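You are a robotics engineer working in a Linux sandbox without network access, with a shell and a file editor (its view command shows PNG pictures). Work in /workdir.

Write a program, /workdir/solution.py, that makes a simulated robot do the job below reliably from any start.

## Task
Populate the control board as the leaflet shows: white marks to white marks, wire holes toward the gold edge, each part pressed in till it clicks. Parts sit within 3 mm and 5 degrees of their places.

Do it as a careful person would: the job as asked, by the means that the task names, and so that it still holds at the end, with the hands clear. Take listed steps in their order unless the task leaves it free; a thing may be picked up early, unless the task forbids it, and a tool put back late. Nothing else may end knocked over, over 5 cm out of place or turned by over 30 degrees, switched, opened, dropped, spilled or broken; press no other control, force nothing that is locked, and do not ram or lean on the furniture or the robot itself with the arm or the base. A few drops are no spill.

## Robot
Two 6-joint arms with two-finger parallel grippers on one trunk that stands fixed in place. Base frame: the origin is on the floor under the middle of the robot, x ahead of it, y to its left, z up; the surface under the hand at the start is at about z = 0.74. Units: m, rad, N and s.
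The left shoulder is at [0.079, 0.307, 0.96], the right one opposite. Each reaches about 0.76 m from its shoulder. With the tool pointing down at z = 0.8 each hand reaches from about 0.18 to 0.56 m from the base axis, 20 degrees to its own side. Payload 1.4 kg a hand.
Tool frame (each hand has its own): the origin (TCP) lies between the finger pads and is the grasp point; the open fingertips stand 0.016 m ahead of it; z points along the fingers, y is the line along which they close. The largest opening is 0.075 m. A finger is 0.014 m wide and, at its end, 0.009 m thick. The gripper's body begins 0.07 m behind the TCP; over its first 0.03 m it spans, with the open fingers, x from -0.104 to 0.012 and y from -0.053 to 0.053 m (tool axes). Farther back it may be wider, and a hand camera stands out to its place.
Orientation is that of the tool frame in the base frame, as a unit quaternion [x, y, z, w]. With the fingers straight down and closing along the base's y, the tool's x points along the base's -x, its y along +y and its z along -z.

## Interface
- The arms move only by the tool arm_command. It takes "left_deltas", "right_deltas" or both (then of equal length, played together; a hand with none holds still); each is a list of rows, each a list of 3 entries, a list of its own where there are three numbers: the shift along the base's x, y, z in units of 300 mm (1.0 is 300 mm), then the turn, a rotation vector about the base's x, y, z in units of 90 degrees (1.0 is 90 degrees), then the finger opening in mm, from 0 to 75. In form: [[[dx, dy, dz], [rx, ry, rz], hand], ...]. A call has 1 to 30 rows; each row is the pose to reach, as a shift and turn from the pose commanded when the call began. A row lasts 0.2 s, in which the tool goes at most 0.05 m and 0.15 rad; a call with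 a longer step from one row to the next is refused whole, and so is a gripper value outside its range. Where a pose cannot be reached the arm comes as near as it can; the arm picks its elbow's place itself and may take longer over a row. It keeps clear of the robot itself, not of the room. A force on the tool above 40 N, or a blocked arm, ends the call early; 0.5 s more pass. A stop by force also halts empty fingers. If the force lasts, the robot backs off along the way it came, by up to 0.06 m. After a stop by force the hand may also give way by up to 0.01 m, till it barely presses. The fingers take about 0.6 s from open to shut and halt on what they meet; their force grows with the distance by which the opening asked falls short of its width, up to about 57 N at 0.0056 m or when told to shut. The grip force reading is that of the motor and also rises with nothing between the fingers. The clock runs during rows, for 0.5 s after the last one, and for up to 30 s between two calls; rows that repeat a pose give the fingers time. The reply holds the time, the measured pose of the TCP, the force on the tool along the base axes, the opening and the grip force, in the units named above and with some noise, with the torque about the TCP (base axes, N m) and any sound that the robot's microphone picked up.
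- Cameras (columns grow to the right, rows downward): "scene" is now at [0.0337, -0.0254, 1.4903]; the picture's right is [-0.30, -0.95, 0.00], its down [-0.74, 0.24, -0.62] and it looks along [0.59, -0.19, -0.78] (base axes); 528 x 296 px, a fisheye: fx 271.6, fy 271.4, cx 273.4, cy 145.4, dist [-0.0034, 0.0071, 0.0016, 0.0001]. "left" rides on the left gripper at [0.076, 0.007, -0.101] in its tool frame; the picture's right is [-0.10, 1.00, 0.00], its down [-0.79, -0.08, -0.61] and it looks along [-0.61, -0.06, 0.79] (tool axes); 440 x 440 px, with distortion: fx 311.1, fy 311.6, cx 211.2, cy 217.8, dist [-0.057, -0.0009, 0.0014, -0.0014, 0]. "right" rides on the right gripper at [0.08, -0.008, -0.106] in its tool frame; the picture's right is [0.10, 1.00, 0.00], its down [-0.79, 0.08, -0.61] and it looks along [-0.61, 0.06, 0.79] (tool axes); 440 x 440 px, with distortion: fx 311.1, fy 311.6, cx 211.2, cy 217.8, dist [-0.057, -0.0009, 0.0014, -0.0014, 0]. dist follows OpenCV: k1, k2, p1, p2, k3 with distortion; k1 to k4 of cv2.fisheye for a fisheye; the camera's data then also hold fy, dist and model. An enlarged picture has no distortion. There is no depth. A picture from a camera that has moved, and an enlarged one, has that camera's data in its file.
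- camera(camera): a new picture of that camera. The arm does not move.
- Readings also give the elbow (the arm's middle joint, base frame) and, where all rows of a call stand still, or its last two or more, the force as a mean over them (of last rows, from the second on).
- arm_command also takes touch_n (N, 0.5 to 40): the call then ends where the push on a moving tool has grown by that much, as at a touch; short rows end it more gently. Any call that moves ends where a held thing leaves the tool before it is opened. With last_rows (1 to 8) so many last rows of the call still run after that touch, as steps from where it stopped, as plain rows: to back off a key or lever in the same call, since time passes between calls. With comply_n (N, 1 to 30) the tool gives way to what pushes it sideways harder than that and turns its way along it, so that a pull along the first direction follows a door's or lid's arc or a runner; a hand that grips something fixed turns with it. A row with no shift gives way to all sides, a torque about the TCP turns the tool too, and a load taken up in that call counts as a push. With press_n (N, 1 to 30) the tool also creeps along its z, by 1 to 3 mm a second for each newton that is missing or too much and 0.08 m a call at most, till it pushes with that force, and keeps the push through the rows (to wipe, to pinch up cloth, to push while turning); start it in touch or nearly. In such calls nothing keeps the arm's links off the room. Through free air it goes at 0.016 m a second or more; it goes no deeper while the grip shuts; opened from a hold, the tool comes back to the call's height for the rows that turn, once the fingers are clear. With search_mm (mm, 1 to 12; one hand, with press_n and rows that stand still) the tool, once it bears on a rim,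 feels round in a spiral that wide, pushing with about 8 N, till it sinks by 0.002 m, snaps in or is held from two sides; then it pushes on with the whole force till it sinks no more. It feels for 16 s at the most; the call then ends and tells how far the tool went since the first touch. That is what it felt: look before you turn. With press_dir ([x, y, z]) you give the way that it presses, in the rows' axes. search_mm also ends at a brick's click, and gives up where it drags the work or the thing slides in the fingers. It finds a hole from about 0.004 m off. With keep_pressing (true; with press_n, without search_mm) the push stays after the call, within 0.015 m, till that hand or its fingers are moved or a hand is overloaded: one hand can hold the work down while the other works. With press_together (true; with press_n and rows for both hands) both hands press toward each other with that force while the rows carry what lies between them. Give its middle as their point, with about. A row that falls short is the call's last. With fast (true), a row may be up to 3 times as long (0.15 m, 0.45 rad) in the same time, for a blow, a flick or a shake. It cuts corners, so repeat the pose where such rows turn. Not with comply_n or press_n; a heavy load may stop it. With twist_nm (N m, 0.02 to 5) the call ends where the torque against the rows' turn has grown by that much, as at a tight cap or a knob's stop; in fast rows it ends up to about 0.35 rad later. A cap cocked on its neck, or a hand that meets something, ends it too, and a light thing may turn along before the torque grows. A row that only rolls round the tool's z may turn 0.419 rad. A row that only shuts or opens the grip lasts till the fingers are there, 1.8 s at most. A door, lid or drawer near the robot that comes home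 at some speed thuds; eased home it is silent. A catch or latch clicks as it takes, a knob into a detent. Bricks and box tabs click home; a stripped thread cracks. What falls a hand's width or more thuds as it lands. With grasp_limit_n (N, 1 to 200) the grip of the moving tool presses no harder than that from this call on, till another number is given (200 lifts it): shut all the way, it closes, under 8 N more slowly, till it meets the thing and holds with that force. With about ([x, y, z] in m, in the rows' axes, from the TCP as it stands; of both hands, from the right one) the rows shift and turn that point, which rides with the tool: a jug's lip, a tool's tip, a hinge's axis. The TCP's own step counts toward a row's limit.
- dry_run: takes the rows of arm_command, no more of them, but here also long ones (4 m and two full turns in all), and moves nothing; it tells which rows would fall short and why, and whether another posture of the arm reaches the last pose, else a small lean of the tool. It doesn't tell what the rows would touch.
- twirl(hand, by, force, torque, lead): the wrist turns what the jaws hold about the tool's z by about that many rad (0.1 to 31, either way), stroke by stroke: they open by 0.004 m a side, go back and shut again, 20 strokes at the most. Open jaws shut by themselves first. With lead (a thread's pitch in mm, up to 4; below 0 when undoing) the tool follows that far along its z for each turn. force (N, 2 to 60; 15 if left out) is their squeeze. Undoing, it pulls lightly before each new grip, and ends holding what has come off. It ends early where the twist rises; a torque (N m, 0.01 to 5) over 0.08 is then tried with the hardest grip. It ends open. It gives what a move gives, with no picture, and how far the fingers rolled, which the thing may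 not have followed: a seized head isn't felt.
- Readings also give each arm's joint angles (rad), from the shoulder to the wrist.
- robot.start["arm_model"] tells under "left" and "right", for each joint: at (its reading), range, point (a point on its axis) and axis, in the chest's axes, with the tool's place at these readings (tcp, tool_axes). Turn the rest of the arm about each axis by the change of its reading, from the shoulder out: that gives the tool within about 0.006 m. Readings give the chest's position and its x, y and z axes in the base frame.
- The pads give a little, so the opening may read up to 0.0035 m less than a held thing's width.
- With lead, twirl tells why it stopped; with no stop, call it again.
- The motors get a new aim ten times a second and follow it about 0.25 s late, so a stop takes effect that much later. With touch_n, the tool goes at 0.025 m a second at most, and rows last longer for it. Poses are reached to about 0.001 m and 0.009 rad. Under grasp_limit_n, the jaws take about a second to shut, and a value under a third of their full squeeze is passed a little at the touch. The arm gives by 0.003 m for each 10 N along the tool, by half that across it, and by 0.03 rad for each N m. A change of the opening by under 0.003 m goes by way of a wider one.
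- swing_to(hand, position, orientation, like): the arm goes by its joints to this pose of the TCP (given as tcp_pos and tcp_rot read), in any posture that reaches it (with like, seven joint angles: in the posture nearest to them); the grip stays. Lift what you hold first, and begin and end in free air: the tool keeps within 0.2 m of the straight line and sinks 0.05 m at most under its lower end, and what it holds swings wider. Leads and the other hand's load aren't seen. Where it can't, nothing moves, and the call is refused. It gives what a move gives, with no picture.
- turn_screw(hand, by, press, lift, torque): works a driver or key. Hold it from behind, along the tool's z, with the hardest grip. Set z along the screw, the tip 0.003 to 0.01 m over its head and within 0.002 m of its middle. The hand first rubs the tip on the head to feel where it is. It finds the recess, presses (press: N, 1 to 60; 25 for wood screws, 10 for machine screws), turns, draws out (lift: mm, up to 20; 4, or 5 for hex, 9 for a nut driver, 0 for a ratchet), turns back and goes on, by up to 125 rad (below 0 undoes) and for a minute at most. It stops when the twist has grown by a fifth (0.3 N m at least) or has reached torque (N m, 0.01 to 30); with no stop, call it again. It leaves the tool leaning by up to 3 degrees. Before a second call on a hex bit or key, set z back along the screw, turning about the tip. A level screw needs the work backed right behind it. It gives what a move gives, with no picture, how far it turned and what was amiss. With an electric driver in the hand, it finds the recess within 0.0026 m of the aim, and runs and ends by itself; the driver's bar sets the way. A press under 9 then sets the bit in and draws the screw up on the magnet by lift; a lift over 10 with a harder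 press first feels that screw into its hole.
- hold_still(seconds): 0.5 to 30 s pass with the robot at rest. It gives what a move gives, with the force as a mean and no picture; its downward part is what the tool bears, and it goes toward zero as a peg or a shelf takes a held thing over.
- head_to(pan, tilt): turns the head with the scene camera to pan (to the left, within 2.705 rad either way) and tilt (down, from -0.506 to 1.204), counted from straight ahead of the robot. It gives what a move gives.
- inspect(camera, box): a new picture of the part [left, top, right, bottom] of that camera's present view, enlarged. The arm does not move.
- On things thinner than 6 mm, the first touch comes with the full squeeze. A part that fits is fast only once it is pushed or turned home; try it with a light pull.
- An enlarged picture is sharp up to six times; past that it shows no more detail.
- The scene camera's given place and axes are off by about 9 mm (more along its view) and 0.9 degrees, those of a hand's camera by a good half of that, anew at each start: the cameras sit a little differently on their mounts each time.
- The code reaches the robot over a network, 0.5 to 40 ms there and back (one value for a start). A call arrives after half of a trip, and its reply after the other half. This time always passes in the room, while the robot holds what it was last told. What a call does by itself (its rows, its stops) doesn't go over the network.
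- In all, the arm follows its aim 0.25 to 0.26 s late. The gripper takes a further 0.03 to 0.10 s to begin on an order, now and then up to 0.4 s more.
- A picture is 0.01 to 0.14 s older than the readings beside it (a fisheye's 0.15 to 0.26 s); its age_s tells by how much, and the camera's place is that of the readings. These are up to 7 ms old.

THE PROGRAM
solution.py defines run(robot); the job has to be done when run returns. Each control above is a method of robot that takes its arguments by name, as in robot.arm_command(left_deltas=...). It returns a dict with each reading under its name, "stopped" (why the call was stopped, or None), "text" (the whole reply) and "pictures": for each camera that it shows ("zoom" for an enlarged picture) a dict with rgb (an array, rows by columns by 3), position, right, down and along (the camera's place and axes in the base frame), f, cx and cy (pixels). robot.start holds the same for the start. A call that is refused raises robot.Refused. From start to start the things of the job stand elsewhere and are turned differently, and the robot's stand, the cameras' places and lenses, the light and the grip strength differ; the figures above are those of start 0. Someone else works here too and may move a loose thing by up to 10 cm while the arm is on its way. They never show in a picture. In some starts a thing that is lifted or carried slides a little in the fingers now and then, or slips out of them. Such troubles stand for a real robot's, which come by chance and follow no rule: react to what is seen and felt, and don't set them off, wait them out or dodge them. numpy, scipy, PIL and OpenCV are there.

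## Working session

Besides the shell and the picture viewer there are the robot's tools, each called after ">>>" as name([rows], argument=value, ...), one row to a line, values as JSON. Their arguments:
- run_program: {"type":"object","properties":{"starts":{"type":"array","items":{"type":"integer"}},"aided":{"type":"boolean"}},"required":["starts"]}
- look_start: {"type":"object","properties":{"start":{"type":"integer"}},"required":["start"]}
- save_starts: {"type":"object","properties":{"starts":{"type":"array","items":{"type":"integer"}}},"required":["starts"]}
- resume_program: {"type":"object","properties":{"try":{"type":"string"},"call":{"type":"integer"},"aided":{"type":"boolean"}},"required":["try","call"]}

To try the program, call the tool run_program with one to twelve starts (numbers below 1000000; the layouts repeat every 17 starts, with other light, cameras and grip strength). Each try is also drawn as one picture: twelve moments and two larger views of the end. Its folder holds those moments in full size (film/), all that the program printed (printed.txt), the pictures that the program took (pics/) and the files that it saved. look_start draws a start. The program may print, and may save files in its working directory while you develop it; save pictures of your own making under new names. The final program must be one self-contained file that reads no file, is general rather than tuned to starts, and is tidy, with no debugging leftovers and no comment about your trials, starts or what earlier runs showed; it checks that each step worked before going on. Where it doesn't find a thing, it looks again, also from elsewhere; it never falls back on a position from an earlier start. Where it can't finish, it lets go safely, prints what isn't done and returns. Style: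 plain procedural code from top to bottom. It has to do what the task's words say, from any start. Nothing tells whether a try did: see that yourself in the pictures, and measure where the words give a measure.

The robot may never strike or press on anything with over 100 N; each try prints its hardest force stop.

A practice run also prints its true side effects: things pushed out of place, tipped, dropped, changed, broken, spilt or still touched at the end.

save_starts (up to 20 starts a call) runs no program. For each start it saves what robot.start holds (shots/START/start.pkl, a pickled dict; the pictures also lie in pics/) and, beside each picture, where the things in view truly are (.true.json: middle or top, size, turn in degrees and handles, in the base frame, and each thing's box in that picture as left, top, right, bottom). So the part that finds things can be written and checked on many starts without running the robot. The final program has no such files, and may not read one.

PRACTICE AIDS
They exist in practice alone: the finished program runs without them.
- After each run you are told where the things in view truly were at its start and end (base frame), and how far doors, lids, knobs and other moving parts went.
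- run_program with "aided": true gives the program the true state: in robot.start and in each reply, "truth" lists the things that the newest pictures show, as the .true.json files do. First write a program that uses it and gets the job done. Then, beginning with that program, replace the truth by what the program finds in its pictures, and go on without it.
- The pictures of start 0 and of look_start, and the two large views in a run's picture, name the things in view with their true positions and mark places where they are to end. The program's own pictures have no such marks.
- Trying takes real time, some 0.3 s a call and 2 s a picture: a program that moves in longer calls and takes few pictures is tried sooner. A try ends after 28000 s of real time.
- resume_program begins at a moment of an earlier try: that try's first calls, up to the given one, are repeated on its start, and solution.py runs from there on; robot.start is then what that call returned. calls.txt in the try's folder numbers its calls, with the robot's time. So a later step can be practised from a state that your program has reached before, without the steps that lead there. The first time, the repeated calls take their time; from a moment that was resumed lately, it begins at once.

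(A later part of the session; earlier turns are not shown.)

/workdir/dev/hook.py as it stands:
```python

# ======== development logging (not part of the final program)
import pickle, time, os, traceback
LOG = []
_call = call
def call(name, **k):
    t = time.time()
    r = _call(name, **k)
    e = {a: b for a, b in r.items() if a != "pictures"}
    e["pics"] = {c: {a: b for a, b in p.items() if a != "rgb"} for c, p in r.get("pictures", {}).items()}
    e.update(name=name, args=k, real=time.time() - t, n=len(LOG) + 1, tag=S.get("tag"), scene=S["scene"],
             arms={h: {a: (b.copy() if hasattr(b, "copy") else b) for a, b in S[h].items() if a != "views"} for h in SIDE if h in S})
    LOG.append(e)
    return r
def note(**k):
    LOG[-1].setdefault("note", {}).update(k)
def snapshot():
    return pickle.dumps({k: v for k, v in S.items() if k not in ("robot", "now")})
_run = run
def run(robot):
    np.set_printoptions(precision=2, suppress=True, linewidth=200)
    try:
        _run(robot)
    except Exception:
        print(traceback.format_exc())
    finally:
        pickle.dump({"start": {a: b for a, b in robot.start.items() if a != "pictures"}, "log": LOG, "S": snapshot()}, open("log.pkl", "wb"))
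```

```bash
cd /workdir; ls; ls src dev runs; cat mk.sh; cat src/00_head.py src/10_kin.py
```

```text
dev
mk.sh
pics
runs
shots
solution.py
src
start0
tmp
dev:
an1.py
base0.py
cal1.py
exp1.py
exp_common.py
fric1.py
hook.py
kin0.py
map1.py
map2.py
map3.py
mont.py
util.py

runs:
002_start1
003_start15
004_start15
005_start0
005_start1
005_start2
005_start3
005_start4
005_start5
005_start6
005_start7
005_start8
006_start10
006_start11
006_start12
006_start13
006_start14
006_start15
006_start16
006_start9
007_start10
007_start13
007_start15
007_start6
008_start15

src:
00_head.py
10_kin.py
20_board.py
30_cal.py
#!/bin/bash
# usage: mk.sh file...  -> solution.py = src + given dev files + hook
cd /workdir; cat src/*.py "$@" dev/hook.py > solution.py; python3 -c "import ast;ast.parse(open('solution.py').read())"
"""Populate the control board in the order of its leaflet.

All places are given in the board's frame: the origin is the middle of the board's top face, z points up and
the gold edge lies toward -x. Lengths are in m, unless a table says mm.
"""
import cv2
import numpy as np
from scipy.spatial import cKDTree
from scipy.spatial.transform import Rotation

S = {}  # all that is known about the robot and the bench
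SIDE = {"left": 1, "right": -1}
TABLE = -0.016
X, Y, Z = np.eye(3)


# ---------------------------------------------------------------- poses (4 x 4 matrices)

def rot(v):
    return cv2.Rodrigues(np.asarray(v, float))[0]


def rotvec(R):
    return Rotation.from_matrix(R).as_rotvec()


def pose(p=(0, 0, 0), R=np.eye(3)):
    T = np.eye(4)
    T[:3, :3], T[:3, 3] = R, p
    return T


def turn(axis, degrees):
    return pose(R=rot(np.radians(degrees) * axis))


def inv(T):
    return pose(-T[:3, :3].T @ T[:3, 3], T[:3, :3].T)


def apply(T, points):
    return np.asarray(points) @ T[:3, :3].T + T[:3, 3]


def nudge(T, d):
    """T turned about its own origin by d[:3] and shifted by d[3:]."""
    return pose(T[:3, 3] + d[3:], rot(d[:3]) @ T[:3, :3])


def gap(A, B):
    """The nudge that takes A to B."""
    return np.r_[rotvec(B[:3, :3] @ A[:3, :3].T), B[:3, 3] - A[:3, 3]]


def raised(T, height):
    return pose([0, 0, height]) @ T


def norm(v):
    return np.linalg.norm(v, axis=-1)


# ---------------------------------------------------------------- the arms' geometry

LOW = np.array([-2.583, -1.536, 0.035, -1.536, 0.035, -2.059])
HIGH = np.array([3.019, 2.059, 3.054, 1.536, 3.107, 2.059])
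DOWN = turn(Y, 180)


def forward(hand, q):
    """The tool's pose in the robot's base frame, and each joint's axis and a point on it."""
    s = SIDE[hand]
    links = [([0.06, 0.3 * s, 0.96], -s * Z, 0), ([0.02, 0, 0], Y, 0), ([0, 0, 0.264], Y, np.pi / 2),
             ([0.245, 0, 0.06], Y, np.pi / 2), ([0, 0, -0.074], s * X, np.pi / 2), ([0, 0, 0], s * Z, 0)]
    T, axes, points = np.eye(4), [], []
    for (offset, axis, zero), angle in zip(links, q):
        T = T @ pose(offset, rot(axis * (angle - zero)))
        axes.append(T[:3, :3] @ axis)
        points.append(T[:3, 3])
    return T @ DOWN @ pose([0.044, 0, 0.1663]), np.array(axes), np.array(points)


def backward(hand, T):
    """Joint angles for tool poses (..., 4, 4) in the base frame; NaN where they are out of reach."""
    s = SIDE[hand]
    x, z = T[..., :3, 0], T[..., :3, 2]
    w = T[..., :3, 3] - 0.1663 * z - 0.044 * x - [0.06, 0.3 * s, 0.96]
    a = np.arctan2(w[..., 1], w[..., 0])
    out = np.stack([np.cos(a), np.sin(a), 0 * a], -1)
    side = np.stack([-np.sin(a), np.cos(a), 0 * a], -1)
    b = np.arctan2(-(z * out).sum(-1), -z[..., 2])
    c = np.arcsin(np.clip((z * side).sum(-1), -1, 1))
    ahead = out * np.cos(b)[..., None] - Z * np.sin(b)[..., None]
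    d = np.arctan2((T[..., :3, 1] * ahead).sum(-1) * -1, -(x * ahead).sum(-1))
    r = np.hypot(w[..., 0], w[..., 1]) - 0.02 + 0.074 * np.sin(b)
    h = w[..., 2] + 0.074 * np.cos(b)
    upper, fore = 0.264, np.hypot(0.245, 0.06)
    k = (r * r + h * h - upper ** 2 - fore ** 2) / (2 * upper * fore)
    bend = np.arccos(np.where(np.abs(k) < 1, k, np.nan))
    shoulder = np.arctan2(r, h) - np.arctan2(fore * np.sin(bend), upper + fore * np.cos(bend))
    elbow = bend + np.arctan2(0.06, 0.245)
    return np.stack([-s * a, shoulder, elbow, np.pi + b - shoulder - elbow, np.pi / 2 + s * c, s * d], -1)


def tool_at(hand, q):
    """Where the tool truly is when the motors read q."""
    arm = S[hand]
    return arm["base"] @ forward(hand, q + arm["offsets"])[0]


def joints_for(hand, T):
    """What the motors read when the tool truly is at T."""
    arm = S[hand]
    return backward(hand, inv(arm["base"]) @ T) - arm["offsets"]


def room(hand, T):
    """How far (rad) the joints stay from their ends and the arm from its full stretch; below 0 out of reach."""
    q = joints_for(hand, T)
    ends = np.minimum(q - LOW, HIGH - q).min(-1)
    return np.nan_to_num(np.minimum(ends, (q[..., 2] - 0.4) / 2), nan=-1)


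def joints(hand):
    return np.delete(S["now"][hand + "_joint angles"], 2)


def tool(hand):
    return tool_at(hand, joints(hand))


def read_pose(hand):
    now = S["now"]
    return pose(now[hand + "_tcp_pos"], Rotation.from_quat(now[hand + "_tcp_rot"]).as_matrix())
```

```bash
cd /workdir; grep -v "^    (\|^ *\[[-0-9]" src/20_board.py | head -250; cat src/30_cal.py
```

```text
# ---------------------------------------------------------------- pictures, and the board as a landmark

# The vias of the board's print (x, y in 0.01 mm).
VIAS = np.array([pair.split(",") + [0] for pair in """
    -7765,10776 -7415,-10127 -7415,-9709 -6023,-4317 -5963,-3045 -5930,1274 -5763,-6054 -5689,-4075 -4802,-9704
    -4649,8400 -4648,1550 -4616,9651 -4555,-2943 -4524,-5944 -4389,1433 -4194,-845 -4089,5137 -3943,5845
    -3910,10013 -3836,5378 -3686,1724 -3542,-5547 -3499,11195 -3474,4345 -3444,10100 -3438,-4378 -3356,9212
    -3312,5610 -3292,6679 -3235,412 -3221,8029 -3152,2883 -3024,11078 -2949,-1981 -2802,9743 -2789,-3554
    -2778,9963 -2718,-2186 -2703,-338 -2692,4985 -2690,10261 -2677,144 -2660,-1684 -2587,-772 -2584,3267
    -2530,-6601 -2404,2722 -2367,-2538 -2353,-3477 -2331,-149 -2308,-3794 -2302,-1837 -2266,-9527 -2259,5420
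    -2211,-4110 -2208,-2928 -2143,1854 -2007,9482 -1976,-7097 -1974,-6580 -1914,-6470 -1893,-3628 -1881,672
    -1859,3006 -1773,6916 -1670,-4730 -1634,-2704 -1608,2381 -1485,-6711 -1469,893 -1435,1337 -1430,-4955
    -1302,2629 -1259,3034 -1233,202 -1173,-5118 -1048,11286 -977,10933 -859,-6433 -424,2607 -139,1605 202,1939
    235,-6600 1117,3528 1296,-9801 1348,-9566 1362,-4900 1429,67 1432,1462 1483,-9778 1490,11384 1508,-9531
    1572,694 1678,11092 1845,8834 2158,6119 2169,-6386 2171,-619 2189,-5827 2235,4874 2374,743 2651,4350
    2824,-1361 2982,-2515 2985,5827 3003,945 3053,-6999 3074,-4947 3245,-2463 3396,9660 3573,9886 3585,-520
    3626,-1466 3775,-5144 3806,5345 3838,4334 3844,-6327 3902,3101 3908,9501 4052,6892 4165,-902 4351,-1651
    4429,-1406 4488,1080 4631,11190 4645,8280 4708,8424 4772,7211 5145,7405 5378,-1288 5474,3701 5553,2734
    5727,2650 5957,8315 6868,-2103 7136,7554
    """.split()], float) * 1e-5
VIA_TREE = cKDTree(VIAS)


def given_pose(picture):
    return pose(picture["position"], np.array([picture["right"], picture["down"], picture["along"]]).T)


def project(view, points):
    d = apply(inv(view["T"]), points)
    return d[..., :2] / d[..., 2:] * view["f"] + view["c"]


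def on_plane(view, pixels, height):
    rays = np.c_[(pixels - view["c"]) / view["f"], np.ones(len(pixels))] @ view["T"][:3, :3].T
    eye = view["T"][:3, 3]
    return eye + rays * (height - eye[2]) / rays[:, 2:]


def pixel_slopes(view, points, pivot):
    """How the pixels of points move (n, 2, 6) when the points are nudged about the pivot."""
    d = apply(inv(view["T"]), points)
    A = np.zeros((len(d), 2, 3))
    A[:, 0, 0] = A[:, 1, 1] = 1 / d[:, 2]
    A[:, :, 2] = -d[:, :2] / d[:, 2:] ** 2
    A = view["f"] * A @ view["T"][:3, :3].T
    return np.concatenate([np.cross((points - pivot)[:, None], A), A], 2)


def top_view(view, corner, size, step, height):
    """The picture as seen from straight above; the row grows toward -x and the column toward -y."""
    K = np.array([[view["f"], 0, view["c"][0]], [0, view["f"], view["c"][1]], [0, 0, 1]])
    grid = np.c_[-step * Y, -step * X, np.r_[corner, height] - view["T"][:3, 3]]
    shape = round(size[1] / step), round(size[0] / step)
    return cv2.warpPerspective(view["rgb"], K @ view["T"][:3, :3].T @ grid, shape,
                               flags=cv2.INTER_CUBIC | cv2.WARP_INVERSE_MAP)


def bright_dots(view):
    """The pixels of small bright dots on green ground, the clearest first."""
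    step, corner = 0.00025, np.array([0.1, 0.14])
    top = top_view(view, corner, 2 * corner, step, 0).astype(np.float32)
    red, green, blue = cv2.split(top)
    soft = cv2.GaussianBlur(red, (0, 0), 2.4)
    xx, yy, xy = (cv2.Sobel(soft, -1, *order) for order in ((2, 0), (0, 2), (1, 1)))
    peak = -(xx + yy) / 2 - np.hypot((xx - yy) / 2, xy)
    ground = cv2.blur(np.float32((green > 1.06 * red + 3) & (green > 1.06 * blue)), (21, 21)) > 0.55
    i, j = np.nonzero(((peak == cv2.dilate(peak, np.ones((5, 5)))) & (peak > 2.3) & ground)[1:-1, 1:-1])
    best = np.argsort(-peak[i + 1, j + 1])[:220]
    i, j = i[best] + 1, j[best] + 1
    fine = [(a - b) / (2 * (a + b - 2 * peak[i, j]) - 1e-9)
            for a, b in ((peak[i - 1, j], peak[i + 1, j]), (peak[i, j - 1], peak[i, j + 1]))]
    return project(view, np.c_[corner - step * np.c_[i + fine[0], j + fine[1]], 0 * i])


def fit_vias(view, pixels, pairs, prior, doubt, tolerances):
    """Move the view's camera till its dots lie on vias; gives the view, its covariance and the matches' count."""
    view, weight = dict(view), np.linalg.inv(doubt)
    for tolerance in tolerances:
        if pairs is None:
            distance, index = VIA_TREE.query(on_plane(view, pixels, 0), distance_upper_bound=tolerance)
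            pairs = VIAS[index[distance < 1]], pixels[distance < 1]
        (points, seen), pairs = pairs, None
        for _ in range(3):
            miss = project(view, points) - seen
            J = -pixel_slopes(view, points, view["T"][:3, 3]).reshape(-1, 6)
            w = np.repeat(1 / (0.3 ** 2 + 0.3 * (miss ** 2).sum(1)), 2)
            H = J.T @ (J * w[:, None]) + weight
            view["T"] = nudge(view["T"], -np.linalg.solve(H, J.T @ (w * miss.ravel()) + weight @ gap(prior, view["T"])))
    return view, np.linalg.inv(H), int((norm(miss) < 0.7).sum())


def register(view, doubt, reach):
    """Find the camera's pose from the vias in its picture, which may lie up to reach from where they are expected.

    Gives the corrected view and its covariance, or None.
    """
    pixels = bright_dots(view)
    dots, guesses = on_plane(view, pixels, 0), []
    for dot in dots[:30]:
        near = norm(dots - dot) < 0.03
        anchors = VIAS[norm(VIAS - dot) < reach]
        if near.sum() < 5 or not len(anchors):
            continue
        for degrees in (-6, -3, 0, 3, 6) if reach > 0.01 else (0,):
            for scale in (0.93, 1, 1.07) if reach > 0.01 else (1,):
                pattern = scale * apply(turn(Z, degrees), dots[near] - dot)
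                distance, index = VIA_TREE.query(anchors[:, None] + pattern, distance_upper_bound=0.0015)
                score = np.exp(-(distance / 0.001) ** 2).sum(1)
                k = score.argmax()
                guesses.append((score[k], (VIAS[index[k][distance[k] < 1]], pixels[near][distance[k] < 1])))
    fits = [fit_vias(view, pixels, pairs, view["T"], doubt, (0, 0.0015, 0.001, 0.0006))
            for _, pairs in sorted(guesses, key=lambda guess: -guess[0])[:8]]
    if not fits:
        return None
    best = max(fits, key=lambda fit: fit[2])[0]
    best, cover, count = fit_vias(best, bright_dots(best), None, view["T"], doubt, (0.0007, 0.0005))
    return (best, cover) if count >= (20 if reach > 0.01 else 10) else None


def spread(radians, metres):
    return np.diag(np.repeat([radians, metres], 3) ** 2)


# ---------------------------------------------------------------- cameras and calibration

def call(name, **arguments):
    reply = getattr(S["robot"], name)(**arguments)
    if "left_tcp_pos" in reply:
        S["now"] = reply
    return reply


def enlarge(camera, middle, half):
    """An enlarged picture round a pixel of the camera's plain view, with the camera's pose as best known."""
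    height, width = S["lens"][camera]["rgb"].shape[:2]
    u, v = np.clip(middle, half, [width - half, height - half]).astype(int).tolist()
    picture = call("inspect", camera=camera, box=[u - half, v - half, u + half, v + half])["pictures"]["zoom"]
    T = S["scene"] if camera == "scene" else tool(camera) @ S[camera]["mount"]
    return {"rgb": picture["rgb"], "f": picture["f"], "c": np.array([picture["cx"], picture["cy"]]), "T": T,
            "given": given_pose(picture)}


def zoom(camera, point, radius):
    """An enlarged picture that shows a ball of this radius round the point."""
    lens = S["lens"][camera]
    d = apply(inv(S["scene"] if camera == "scene" else tool(camera) @ S[camera]["mount"]), point)
    slope = norm(d[:2]) / d[2] + 1e-9
    bent = np.arctan(slope) if camera == "scene" else slope * (1 + lens["dist"][0] * slope ** 2)
    middle = [lens["cx"], lens["cy"]] + lens["f"] * d[:2] / d[2] * bent / slope
    height, width = lens["rgb"].shape[:2]
    return enlarge(camera, middle, int(np.clip(lens["f"] * radius / norm(d), width / 12, height / 2)))


def find_board():
    """Aim the head at the bench and fix the scene camera's pose, and roughly the robot's, from the board."""
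    for pan, tilt in ((0, 1.0), (0.15, 1.1), (-0.15, 0.9)):
        call("head_to", pan=pan, tilt=tilt)
        red, green, blue = cv2.split(np.float32(call("camera", camera="scene")["pictures"]["scene"]["rgb"]))
        mask = np.uint8((green > 1.3 * red) & (green > 1.15 * blue))
        count, _, stats, middles = cv2.connectedComponentsWithStats(cv2.morphologyEx(mask, cv2.MORPH_CLOSE, np.ones((7, 7))))
        if count < 2:
            continue
        view = enlarge("scene", middles[1 + stats[1:, cv2.CC_STAT_AREA].argmax()], 52)
        view["T"] = view["given"]
        middle = on_plane(view, np.array([view["rgb"].shape[1::-1]]) / 2, 0.74 - TABLE)[0]
        view["T"] = pose(-middle) @ view["given"]
        found = register(view, spread(0.03, 0.03), 0.04)
        if found:
            S["scene"] = found[0]["T"]
            eye = S["scene"][:3, 3] - view["given"][:3, 3]
            return pose([eye[0], eye[1], TABLE - 0.74])
    return None


def calibrate(hand):
    """Fit the joints' offsets, the camera's mount and the arm's base to all of this hand's views of the board."""
    arm = S[hand]
    weight = np.diag(1 / np.repeat([0.012, 0.05, 0.012, 0.007, 0.015], 3) ** 2)
    for _ in range(3):
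        H, slope = weight.copy(), -weight @ arm["fit"]
        for q, seen, cover in arm["views"]:
            T, axes, points = forward(hand, q + arm["offsets"])
            eye = T @ arm["mount"]
            J = np.zeros((6, 15))
            J[:, :6] = np.c_[axes, np.cross(axes, eye[:3, 3] - points)].T
            J[:3, 6:9] = J[3:, 9:12] = T[:3, :3]
            J[3:, 12:] = np.eye(3)
            trust = np.linalg.inv(cover + 0.0015 ** 2 * J[:, :6] @ J[:, :6].T + spread(0.001, 0.0004))
            miss = gap(arm["base"] @ eye, seen)
            trust /= 1 + miss @ trust @ miss / 30
            H, slope = H + J.T @ trust @ J, slope + J.T @ trust @ miss
        arm["fit"] = arm["fit"] + np.linalg.solve(H, slope)
        arm["offsets"] = arm["fit"][:6]
        arm["mount"] = nudge(arm["given mount"], arm["fit"][6:12])
        arm["base"] = pose(arm["fit"][12:]) @ S["base"]


def sight_board(hand, point, radius=0.07):
    """Measure the hand camera's pose from the vias round a point of the board; gives the view, or None."""
    arm = S[hand]
    view = zoom(hand, point, radius)
    found = register(view, spread(0.06, 0.02), 0.04 if len(arm["views"]) < 4 else 0.009)
    if found:
        arm["views"].append((joints(hand), found[0]["T"], found[1]))
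        calibrate(hand)
    return found and found[0]


def set_up(robot):
    start = robot.start
    S.update(robot=robot, now=start, lens=start["pictures"], scene=np.eye(4))
    for hand in SIDE:
        mount = inv(read_pose(hand)) @ given_pose(start["pictures"][hand])
        S[hand] = {"base": np.eye(4), "offsets": np.zeros(6), "fit": np.zeros(15), "views": [], "mount": mount,
                   "given mount": mount, "aim": read_pose(hand), "opening": 75}
```

```bash
cd /workdir; cat dev/exp_common.py dev/exp1.py dev/hook.py dev/util.py dev/an1.py dev/mont.py
```

```text
def rows_to(hand, T, step=0.04, rest=0):
    d = gap(S[hand]["aim"], T)
    n = int(max(1, np.ceil(max(norm(d[3:]) / step, norm(d[:3]) / 0.14))))
    return [nudge(S[hand]["aim"], d * min(1, i / n)) for i in range(1, n + 1 + rest)]
def play(hand, poses, **k):
    arm = S[hand]
    for i in range(0, len(poses), 30):
        part = poses[i:i + 30]
        rows = [[list(d[3:] / 0.3), list(d[:3] / (np.pi / 2)), arm["opening"]] for d in (gap(arm["aim"], T) for T in part)]
        arm["aim"] = part[-1]
        r = call("arm_command", **{hand + "_deltas": rows}, **k)
        if r["stopped"] or "reach" in r["text"]: print("!!", len(LOG), r["stopped"], [l for l in r["text"].split("\n") if "reach" in l])
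    return r
def nominal(hand, T): return forward(hand, joints_for(hand, T))[0]
def go(hand, T, **k): return play(hand, rows_to(hand, nominal(hand, T), rest=1), **k)
def ori(yaw=0, pitch=0, roll=0): return turn(Z, yaw) @ turn(Y, pitch) @ turn(X, roll) @ DOWN
def park(hand): play(hand, rows_to(hand, pose([0.12, SIDE[hand] * 0.56, 1.0]) @ ori(SIDE[hand] * 75)))
HULL=np.array([[x,y,z] for x in(-0.104,0.012) for y in(-0.053,0.053) for z in(-0.07,-0.1)]+[[x,y,z] for x in(0.06,0.11) for y in(-0.03,0.03) for z in(-0.08,-0.13)]+[[0,y,0.016] for y in(-0.045,0.045)])
def path_ok(h, T, zmin=0.055, m=0.06):
    A = tool(h); d = gap(A, T)
    for t in np.linspace(0.1, 1, 10):
        B = nudge(A, d * t); P = apply(B, HULL)
        if room(h, B) < m or P[:, 2].min() < zmin or P[:, 0].max() > 0.25: return False
    return True
def ready(hand): return S["base"] @ pose([0.34, SIDE[hand] * 0.2, 0.9]) @ ori(-SIDE[hand] * 20)
def look_from(hand, point, R, dist):
    look = R[:3, :3] @ np.array([-0.4, 0, 0.92])
    return pose(point - look * dist - R[:3, :3] @ S[hand]["mount"][:3, 3]) @ R
def start_up(robot, n=12, hands=("left", "right")):
    set_up(robot)
    for h in SIDE: park(h)
    S["base"] = find_board()
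    rng = np.random.default_rng(0)
    for h in SIDE: S[h]["base"] = S["base"]
    for h in hands:
        go(h, ready(h))
        while len(S[h]["views"]) < n:
            R = pose(R=rot(np.r_[rng.normal(0, 0.3, 2), 0])) @ ori(rng.uniform(-150, 150))
            P = np.array([0, SIDE[h] * 0.03, 0]); T = look_from(h, P, R, rng.uniform(0.2, 0.28))
            if not path_ok(h, T, 0.07) or room(h, T) < 0.15: continue
            go(h, T); e = tool(h) @ S[h]["mount"]; v = sight_board(h, P, 0.085)
            if v is None: print("no reg", len(LOG))
        print(h, np.degrees(S[h]["fit"][:9]), S[h]["fit"][9:] * 1e3)
        go(h, ready(h)); park(h)
def run(robot):
    start_up(robot, hands=("left",))
    h = "left"
    go(h, ready(h))
    T = pose([0.0, 0.06, 0.04]) @ ori(-20)
    go(h, raised(T, 0.05)); go(h, T)
    def meas(tag):
        v = zoom(h, np.array([-0.02, 0.06, 0]), 0.05)
        f = register(v, spread(0.06, 0.02), 0.009)
        S["tag"] = tag
        note(tag=tag, true=f and f[0]["T"] @ inv(S[h]["mount"]), aim=S[h]["aim"], q=joints(h))
    meas("0")
    for i in range(3):
        play(h, [S[h]["aim"]] * 3); meas("still")
    for name, ax in (("x", X), ("y", Y), ("z", Z)):
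        for s in [1] * 7 + [-1] * 12 + [1] * 5:
            play(h, [pose(ax * s * 0.001) @ S[h]["aim"]]); meas(name)
    A = S[h]["aim"]; rng = np.random.default_rng(1)
    for k in range(8):
        play(h, rows_to(h, pose(rng.normal(0, 0.01, 3) + [0, 0, 0.01]) @ A)); play(h, rows_to(h, A, step=0.01)); meas("ret")
    q = backward(h, A)
    for k in range(8):
        play(h, rows_to(h, pose(rng.normal(0, 0.01, 3) + [0, 0, 0.01]) @ A)); play(h, rows_to(h, A, step=0.01))
        amp = np.array([0.008, 0.018, -0.018, 0.015, 0.012, 0.012])
        play(h, [forward(h, q + amp * (-1) ** i * (1 - i / 12))[0] for i in range(13)]); meas("dither")
    for k in range(4):
        play(h, rows_to(h, pose(rng.normal(0, 0.01, 3) + [0, 0, 0.01]) @ A)); play(h, rows_to(h, A, step=0.01))
        play(h, [forward(h, q + amp * (-1) ** (i // 2) * (1 - i // 2 / 10))[0] for i in range(21)]); meas("dither2")
    play(h, rows_to(h, raised(A, 0.02)))
    for i in range(12):
        play(h, [raised(S[h]["aim"], -0.002)]); meas("down")

# ======== development logging (not part of the final program)
import pickle, time, os, traceback
LOG = []
_call = call
def call(name, **k):
    t = time.time()
    r = _call(name, **k)
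    e = {a: b for a, b in r.items() if a != "pictures"}
    e["pics"] = {c: {a: b for a, b in p.items() if a != "rgb"} for c, p in r.get("pictures", {}).items()}
    e.update(name=name, args=k, real=time.time() - t, n=len(LOG) + 1, tag=S.get("tag"), scene=S["scene"],
             arms={h: {a: (b.copy() if hasattr(b, "copy") else b) for a, b in S[h].items() if a != "views"} for h in SIDE if h in S})
    LOG.append(e)
    return r
def note(**k):
    LOG[-1].setdefault("note", {}).update(k)
def snapshot():
    return pickle.dumps({k: v for k, v in S.items() if k not in ("robot", "now")})
_run = run
def run(robot):
    np.set_printoptions(precision=2, suppress=True, linewidth=200)
    try:
        _run(robot)
    except Exception:
        print(traceback.format_exc())
    finally:
        pickle.dump({"start": {a: b for a, b in robot.start.items() if a != "pictures"}, "log": LOG, "S": snapshot()}, open("log.pkl", "wb"))
import sys,glob,pickle,json,os
import numpy as np,cv2
from scipy.spatial.transform import Rotation as Rot
sys.path.insert(0,'/workdir/dev')
from mont import mont
np.set_printoptions(precision=4,suppress=True,linewidth=200)
def rv(v): return Rot.from_rotvec(v).as_matrix()
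def lg(R): return Rot.from_matrix(R).as_rotvec()
def load(run):
    """log entries; picture entries get 'pic' (with file) and 'r' (last readings)"""
    d=glob.glob('/workdir/runs/'+run)[0]
    L=pickle.load(open(d+'/log.pkl','rb'))
    fs=[f for f in sorted(glob.glob(d+'/pics/*.png'),key=lambda f:int(os.path.basename(f).split('_')[0])) if not os.path.basename(f).startswith('000_')]
    i=0;r=L['start']
    for e in L['log']:
        if 'left_tcp_pos' in e: r=e
        e['r']=r
        for c,p in e['pics'].items():
            e['pic']=dict(p,file=fs[i]);i+=1
    assert i==len(fs),(i,len(fs))
    return L
def img(p): return cv2.imread(p['file'])
def camof(p): return np.array([p['right'],p['down'],p['along']]).T,np.array(p['position'])
import sys
exec(open('/workdir/dev/util.py').read())
L=load(sys.argv[1])
exec(open('/workdir/solution.py').read().split('# ======== dev')[0])
np.set_printoptions(precision=1,suppress=True,linewidth=200,floatmode='fixed',sign=' ')
N=[dict(e['note'],r=e['r']) for e in L['log'] if 'note' in e]
T0=N[0]['true'];A0=N[0]['aim']
for n in N:
    if n['true'] is None: print(n['tag'],None);continue
    print('%7s'%n['tag'],(n['aim'][:3,3]-A0[:3,3])*1e3,'true',gap(T0,n['true'])[3:]*1e3,'deg',np.degrees(gap(T0,n['true'])[:3]),'qerr',(backward('left',n['aim'])-n['q'])*1e3)
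import sys,cv2,numpy as np,glob,os
def mont(files,out,cols=3,size=528,label=True):
    ims=[]
    for f in files:
        im=cv2.imread(f) if isinstance(f,str) else f
        s=size/max(im.shape[:2]); im=cv2.resize(im,None,fx=s,fy=s,interpolation=cv2.INTER_CUBIC if s>1 else cv2.INTER_AREA)
        c=np.zeros((size,size,3),np.uint8); c[:im.shape[0],:im.shape[1]]=im[:size,:size]
        if label and isinstance(f,str): cv2.putText(c,os.path.basename(f)[:-4],(3,14),0,0.5,(0,0,255),1)
        ims.append(c)
    while len(ims)%cols: ims.append(ims[0]*0)
    cv2.imwrite(out,np.vstack([np.hstack(ims[i:i+cols]) for i in range(0,len(ims),cols)]))
if __name__=='__main__':
    run=glob.glob(f'/workdir/runs/{int(sys.argv[1]):03d}_*')[0]
    cols=int(sys.argv[2]);size=int(sys.argv[3])
    fs=[]
    for n in sys.argv[4:]: fs+=sorted(glob.glob(f'{run}/pics/{int(n):03d}_*.png'))
    mont(fs,'/workdir/tmp/a.png',cols,size)
```

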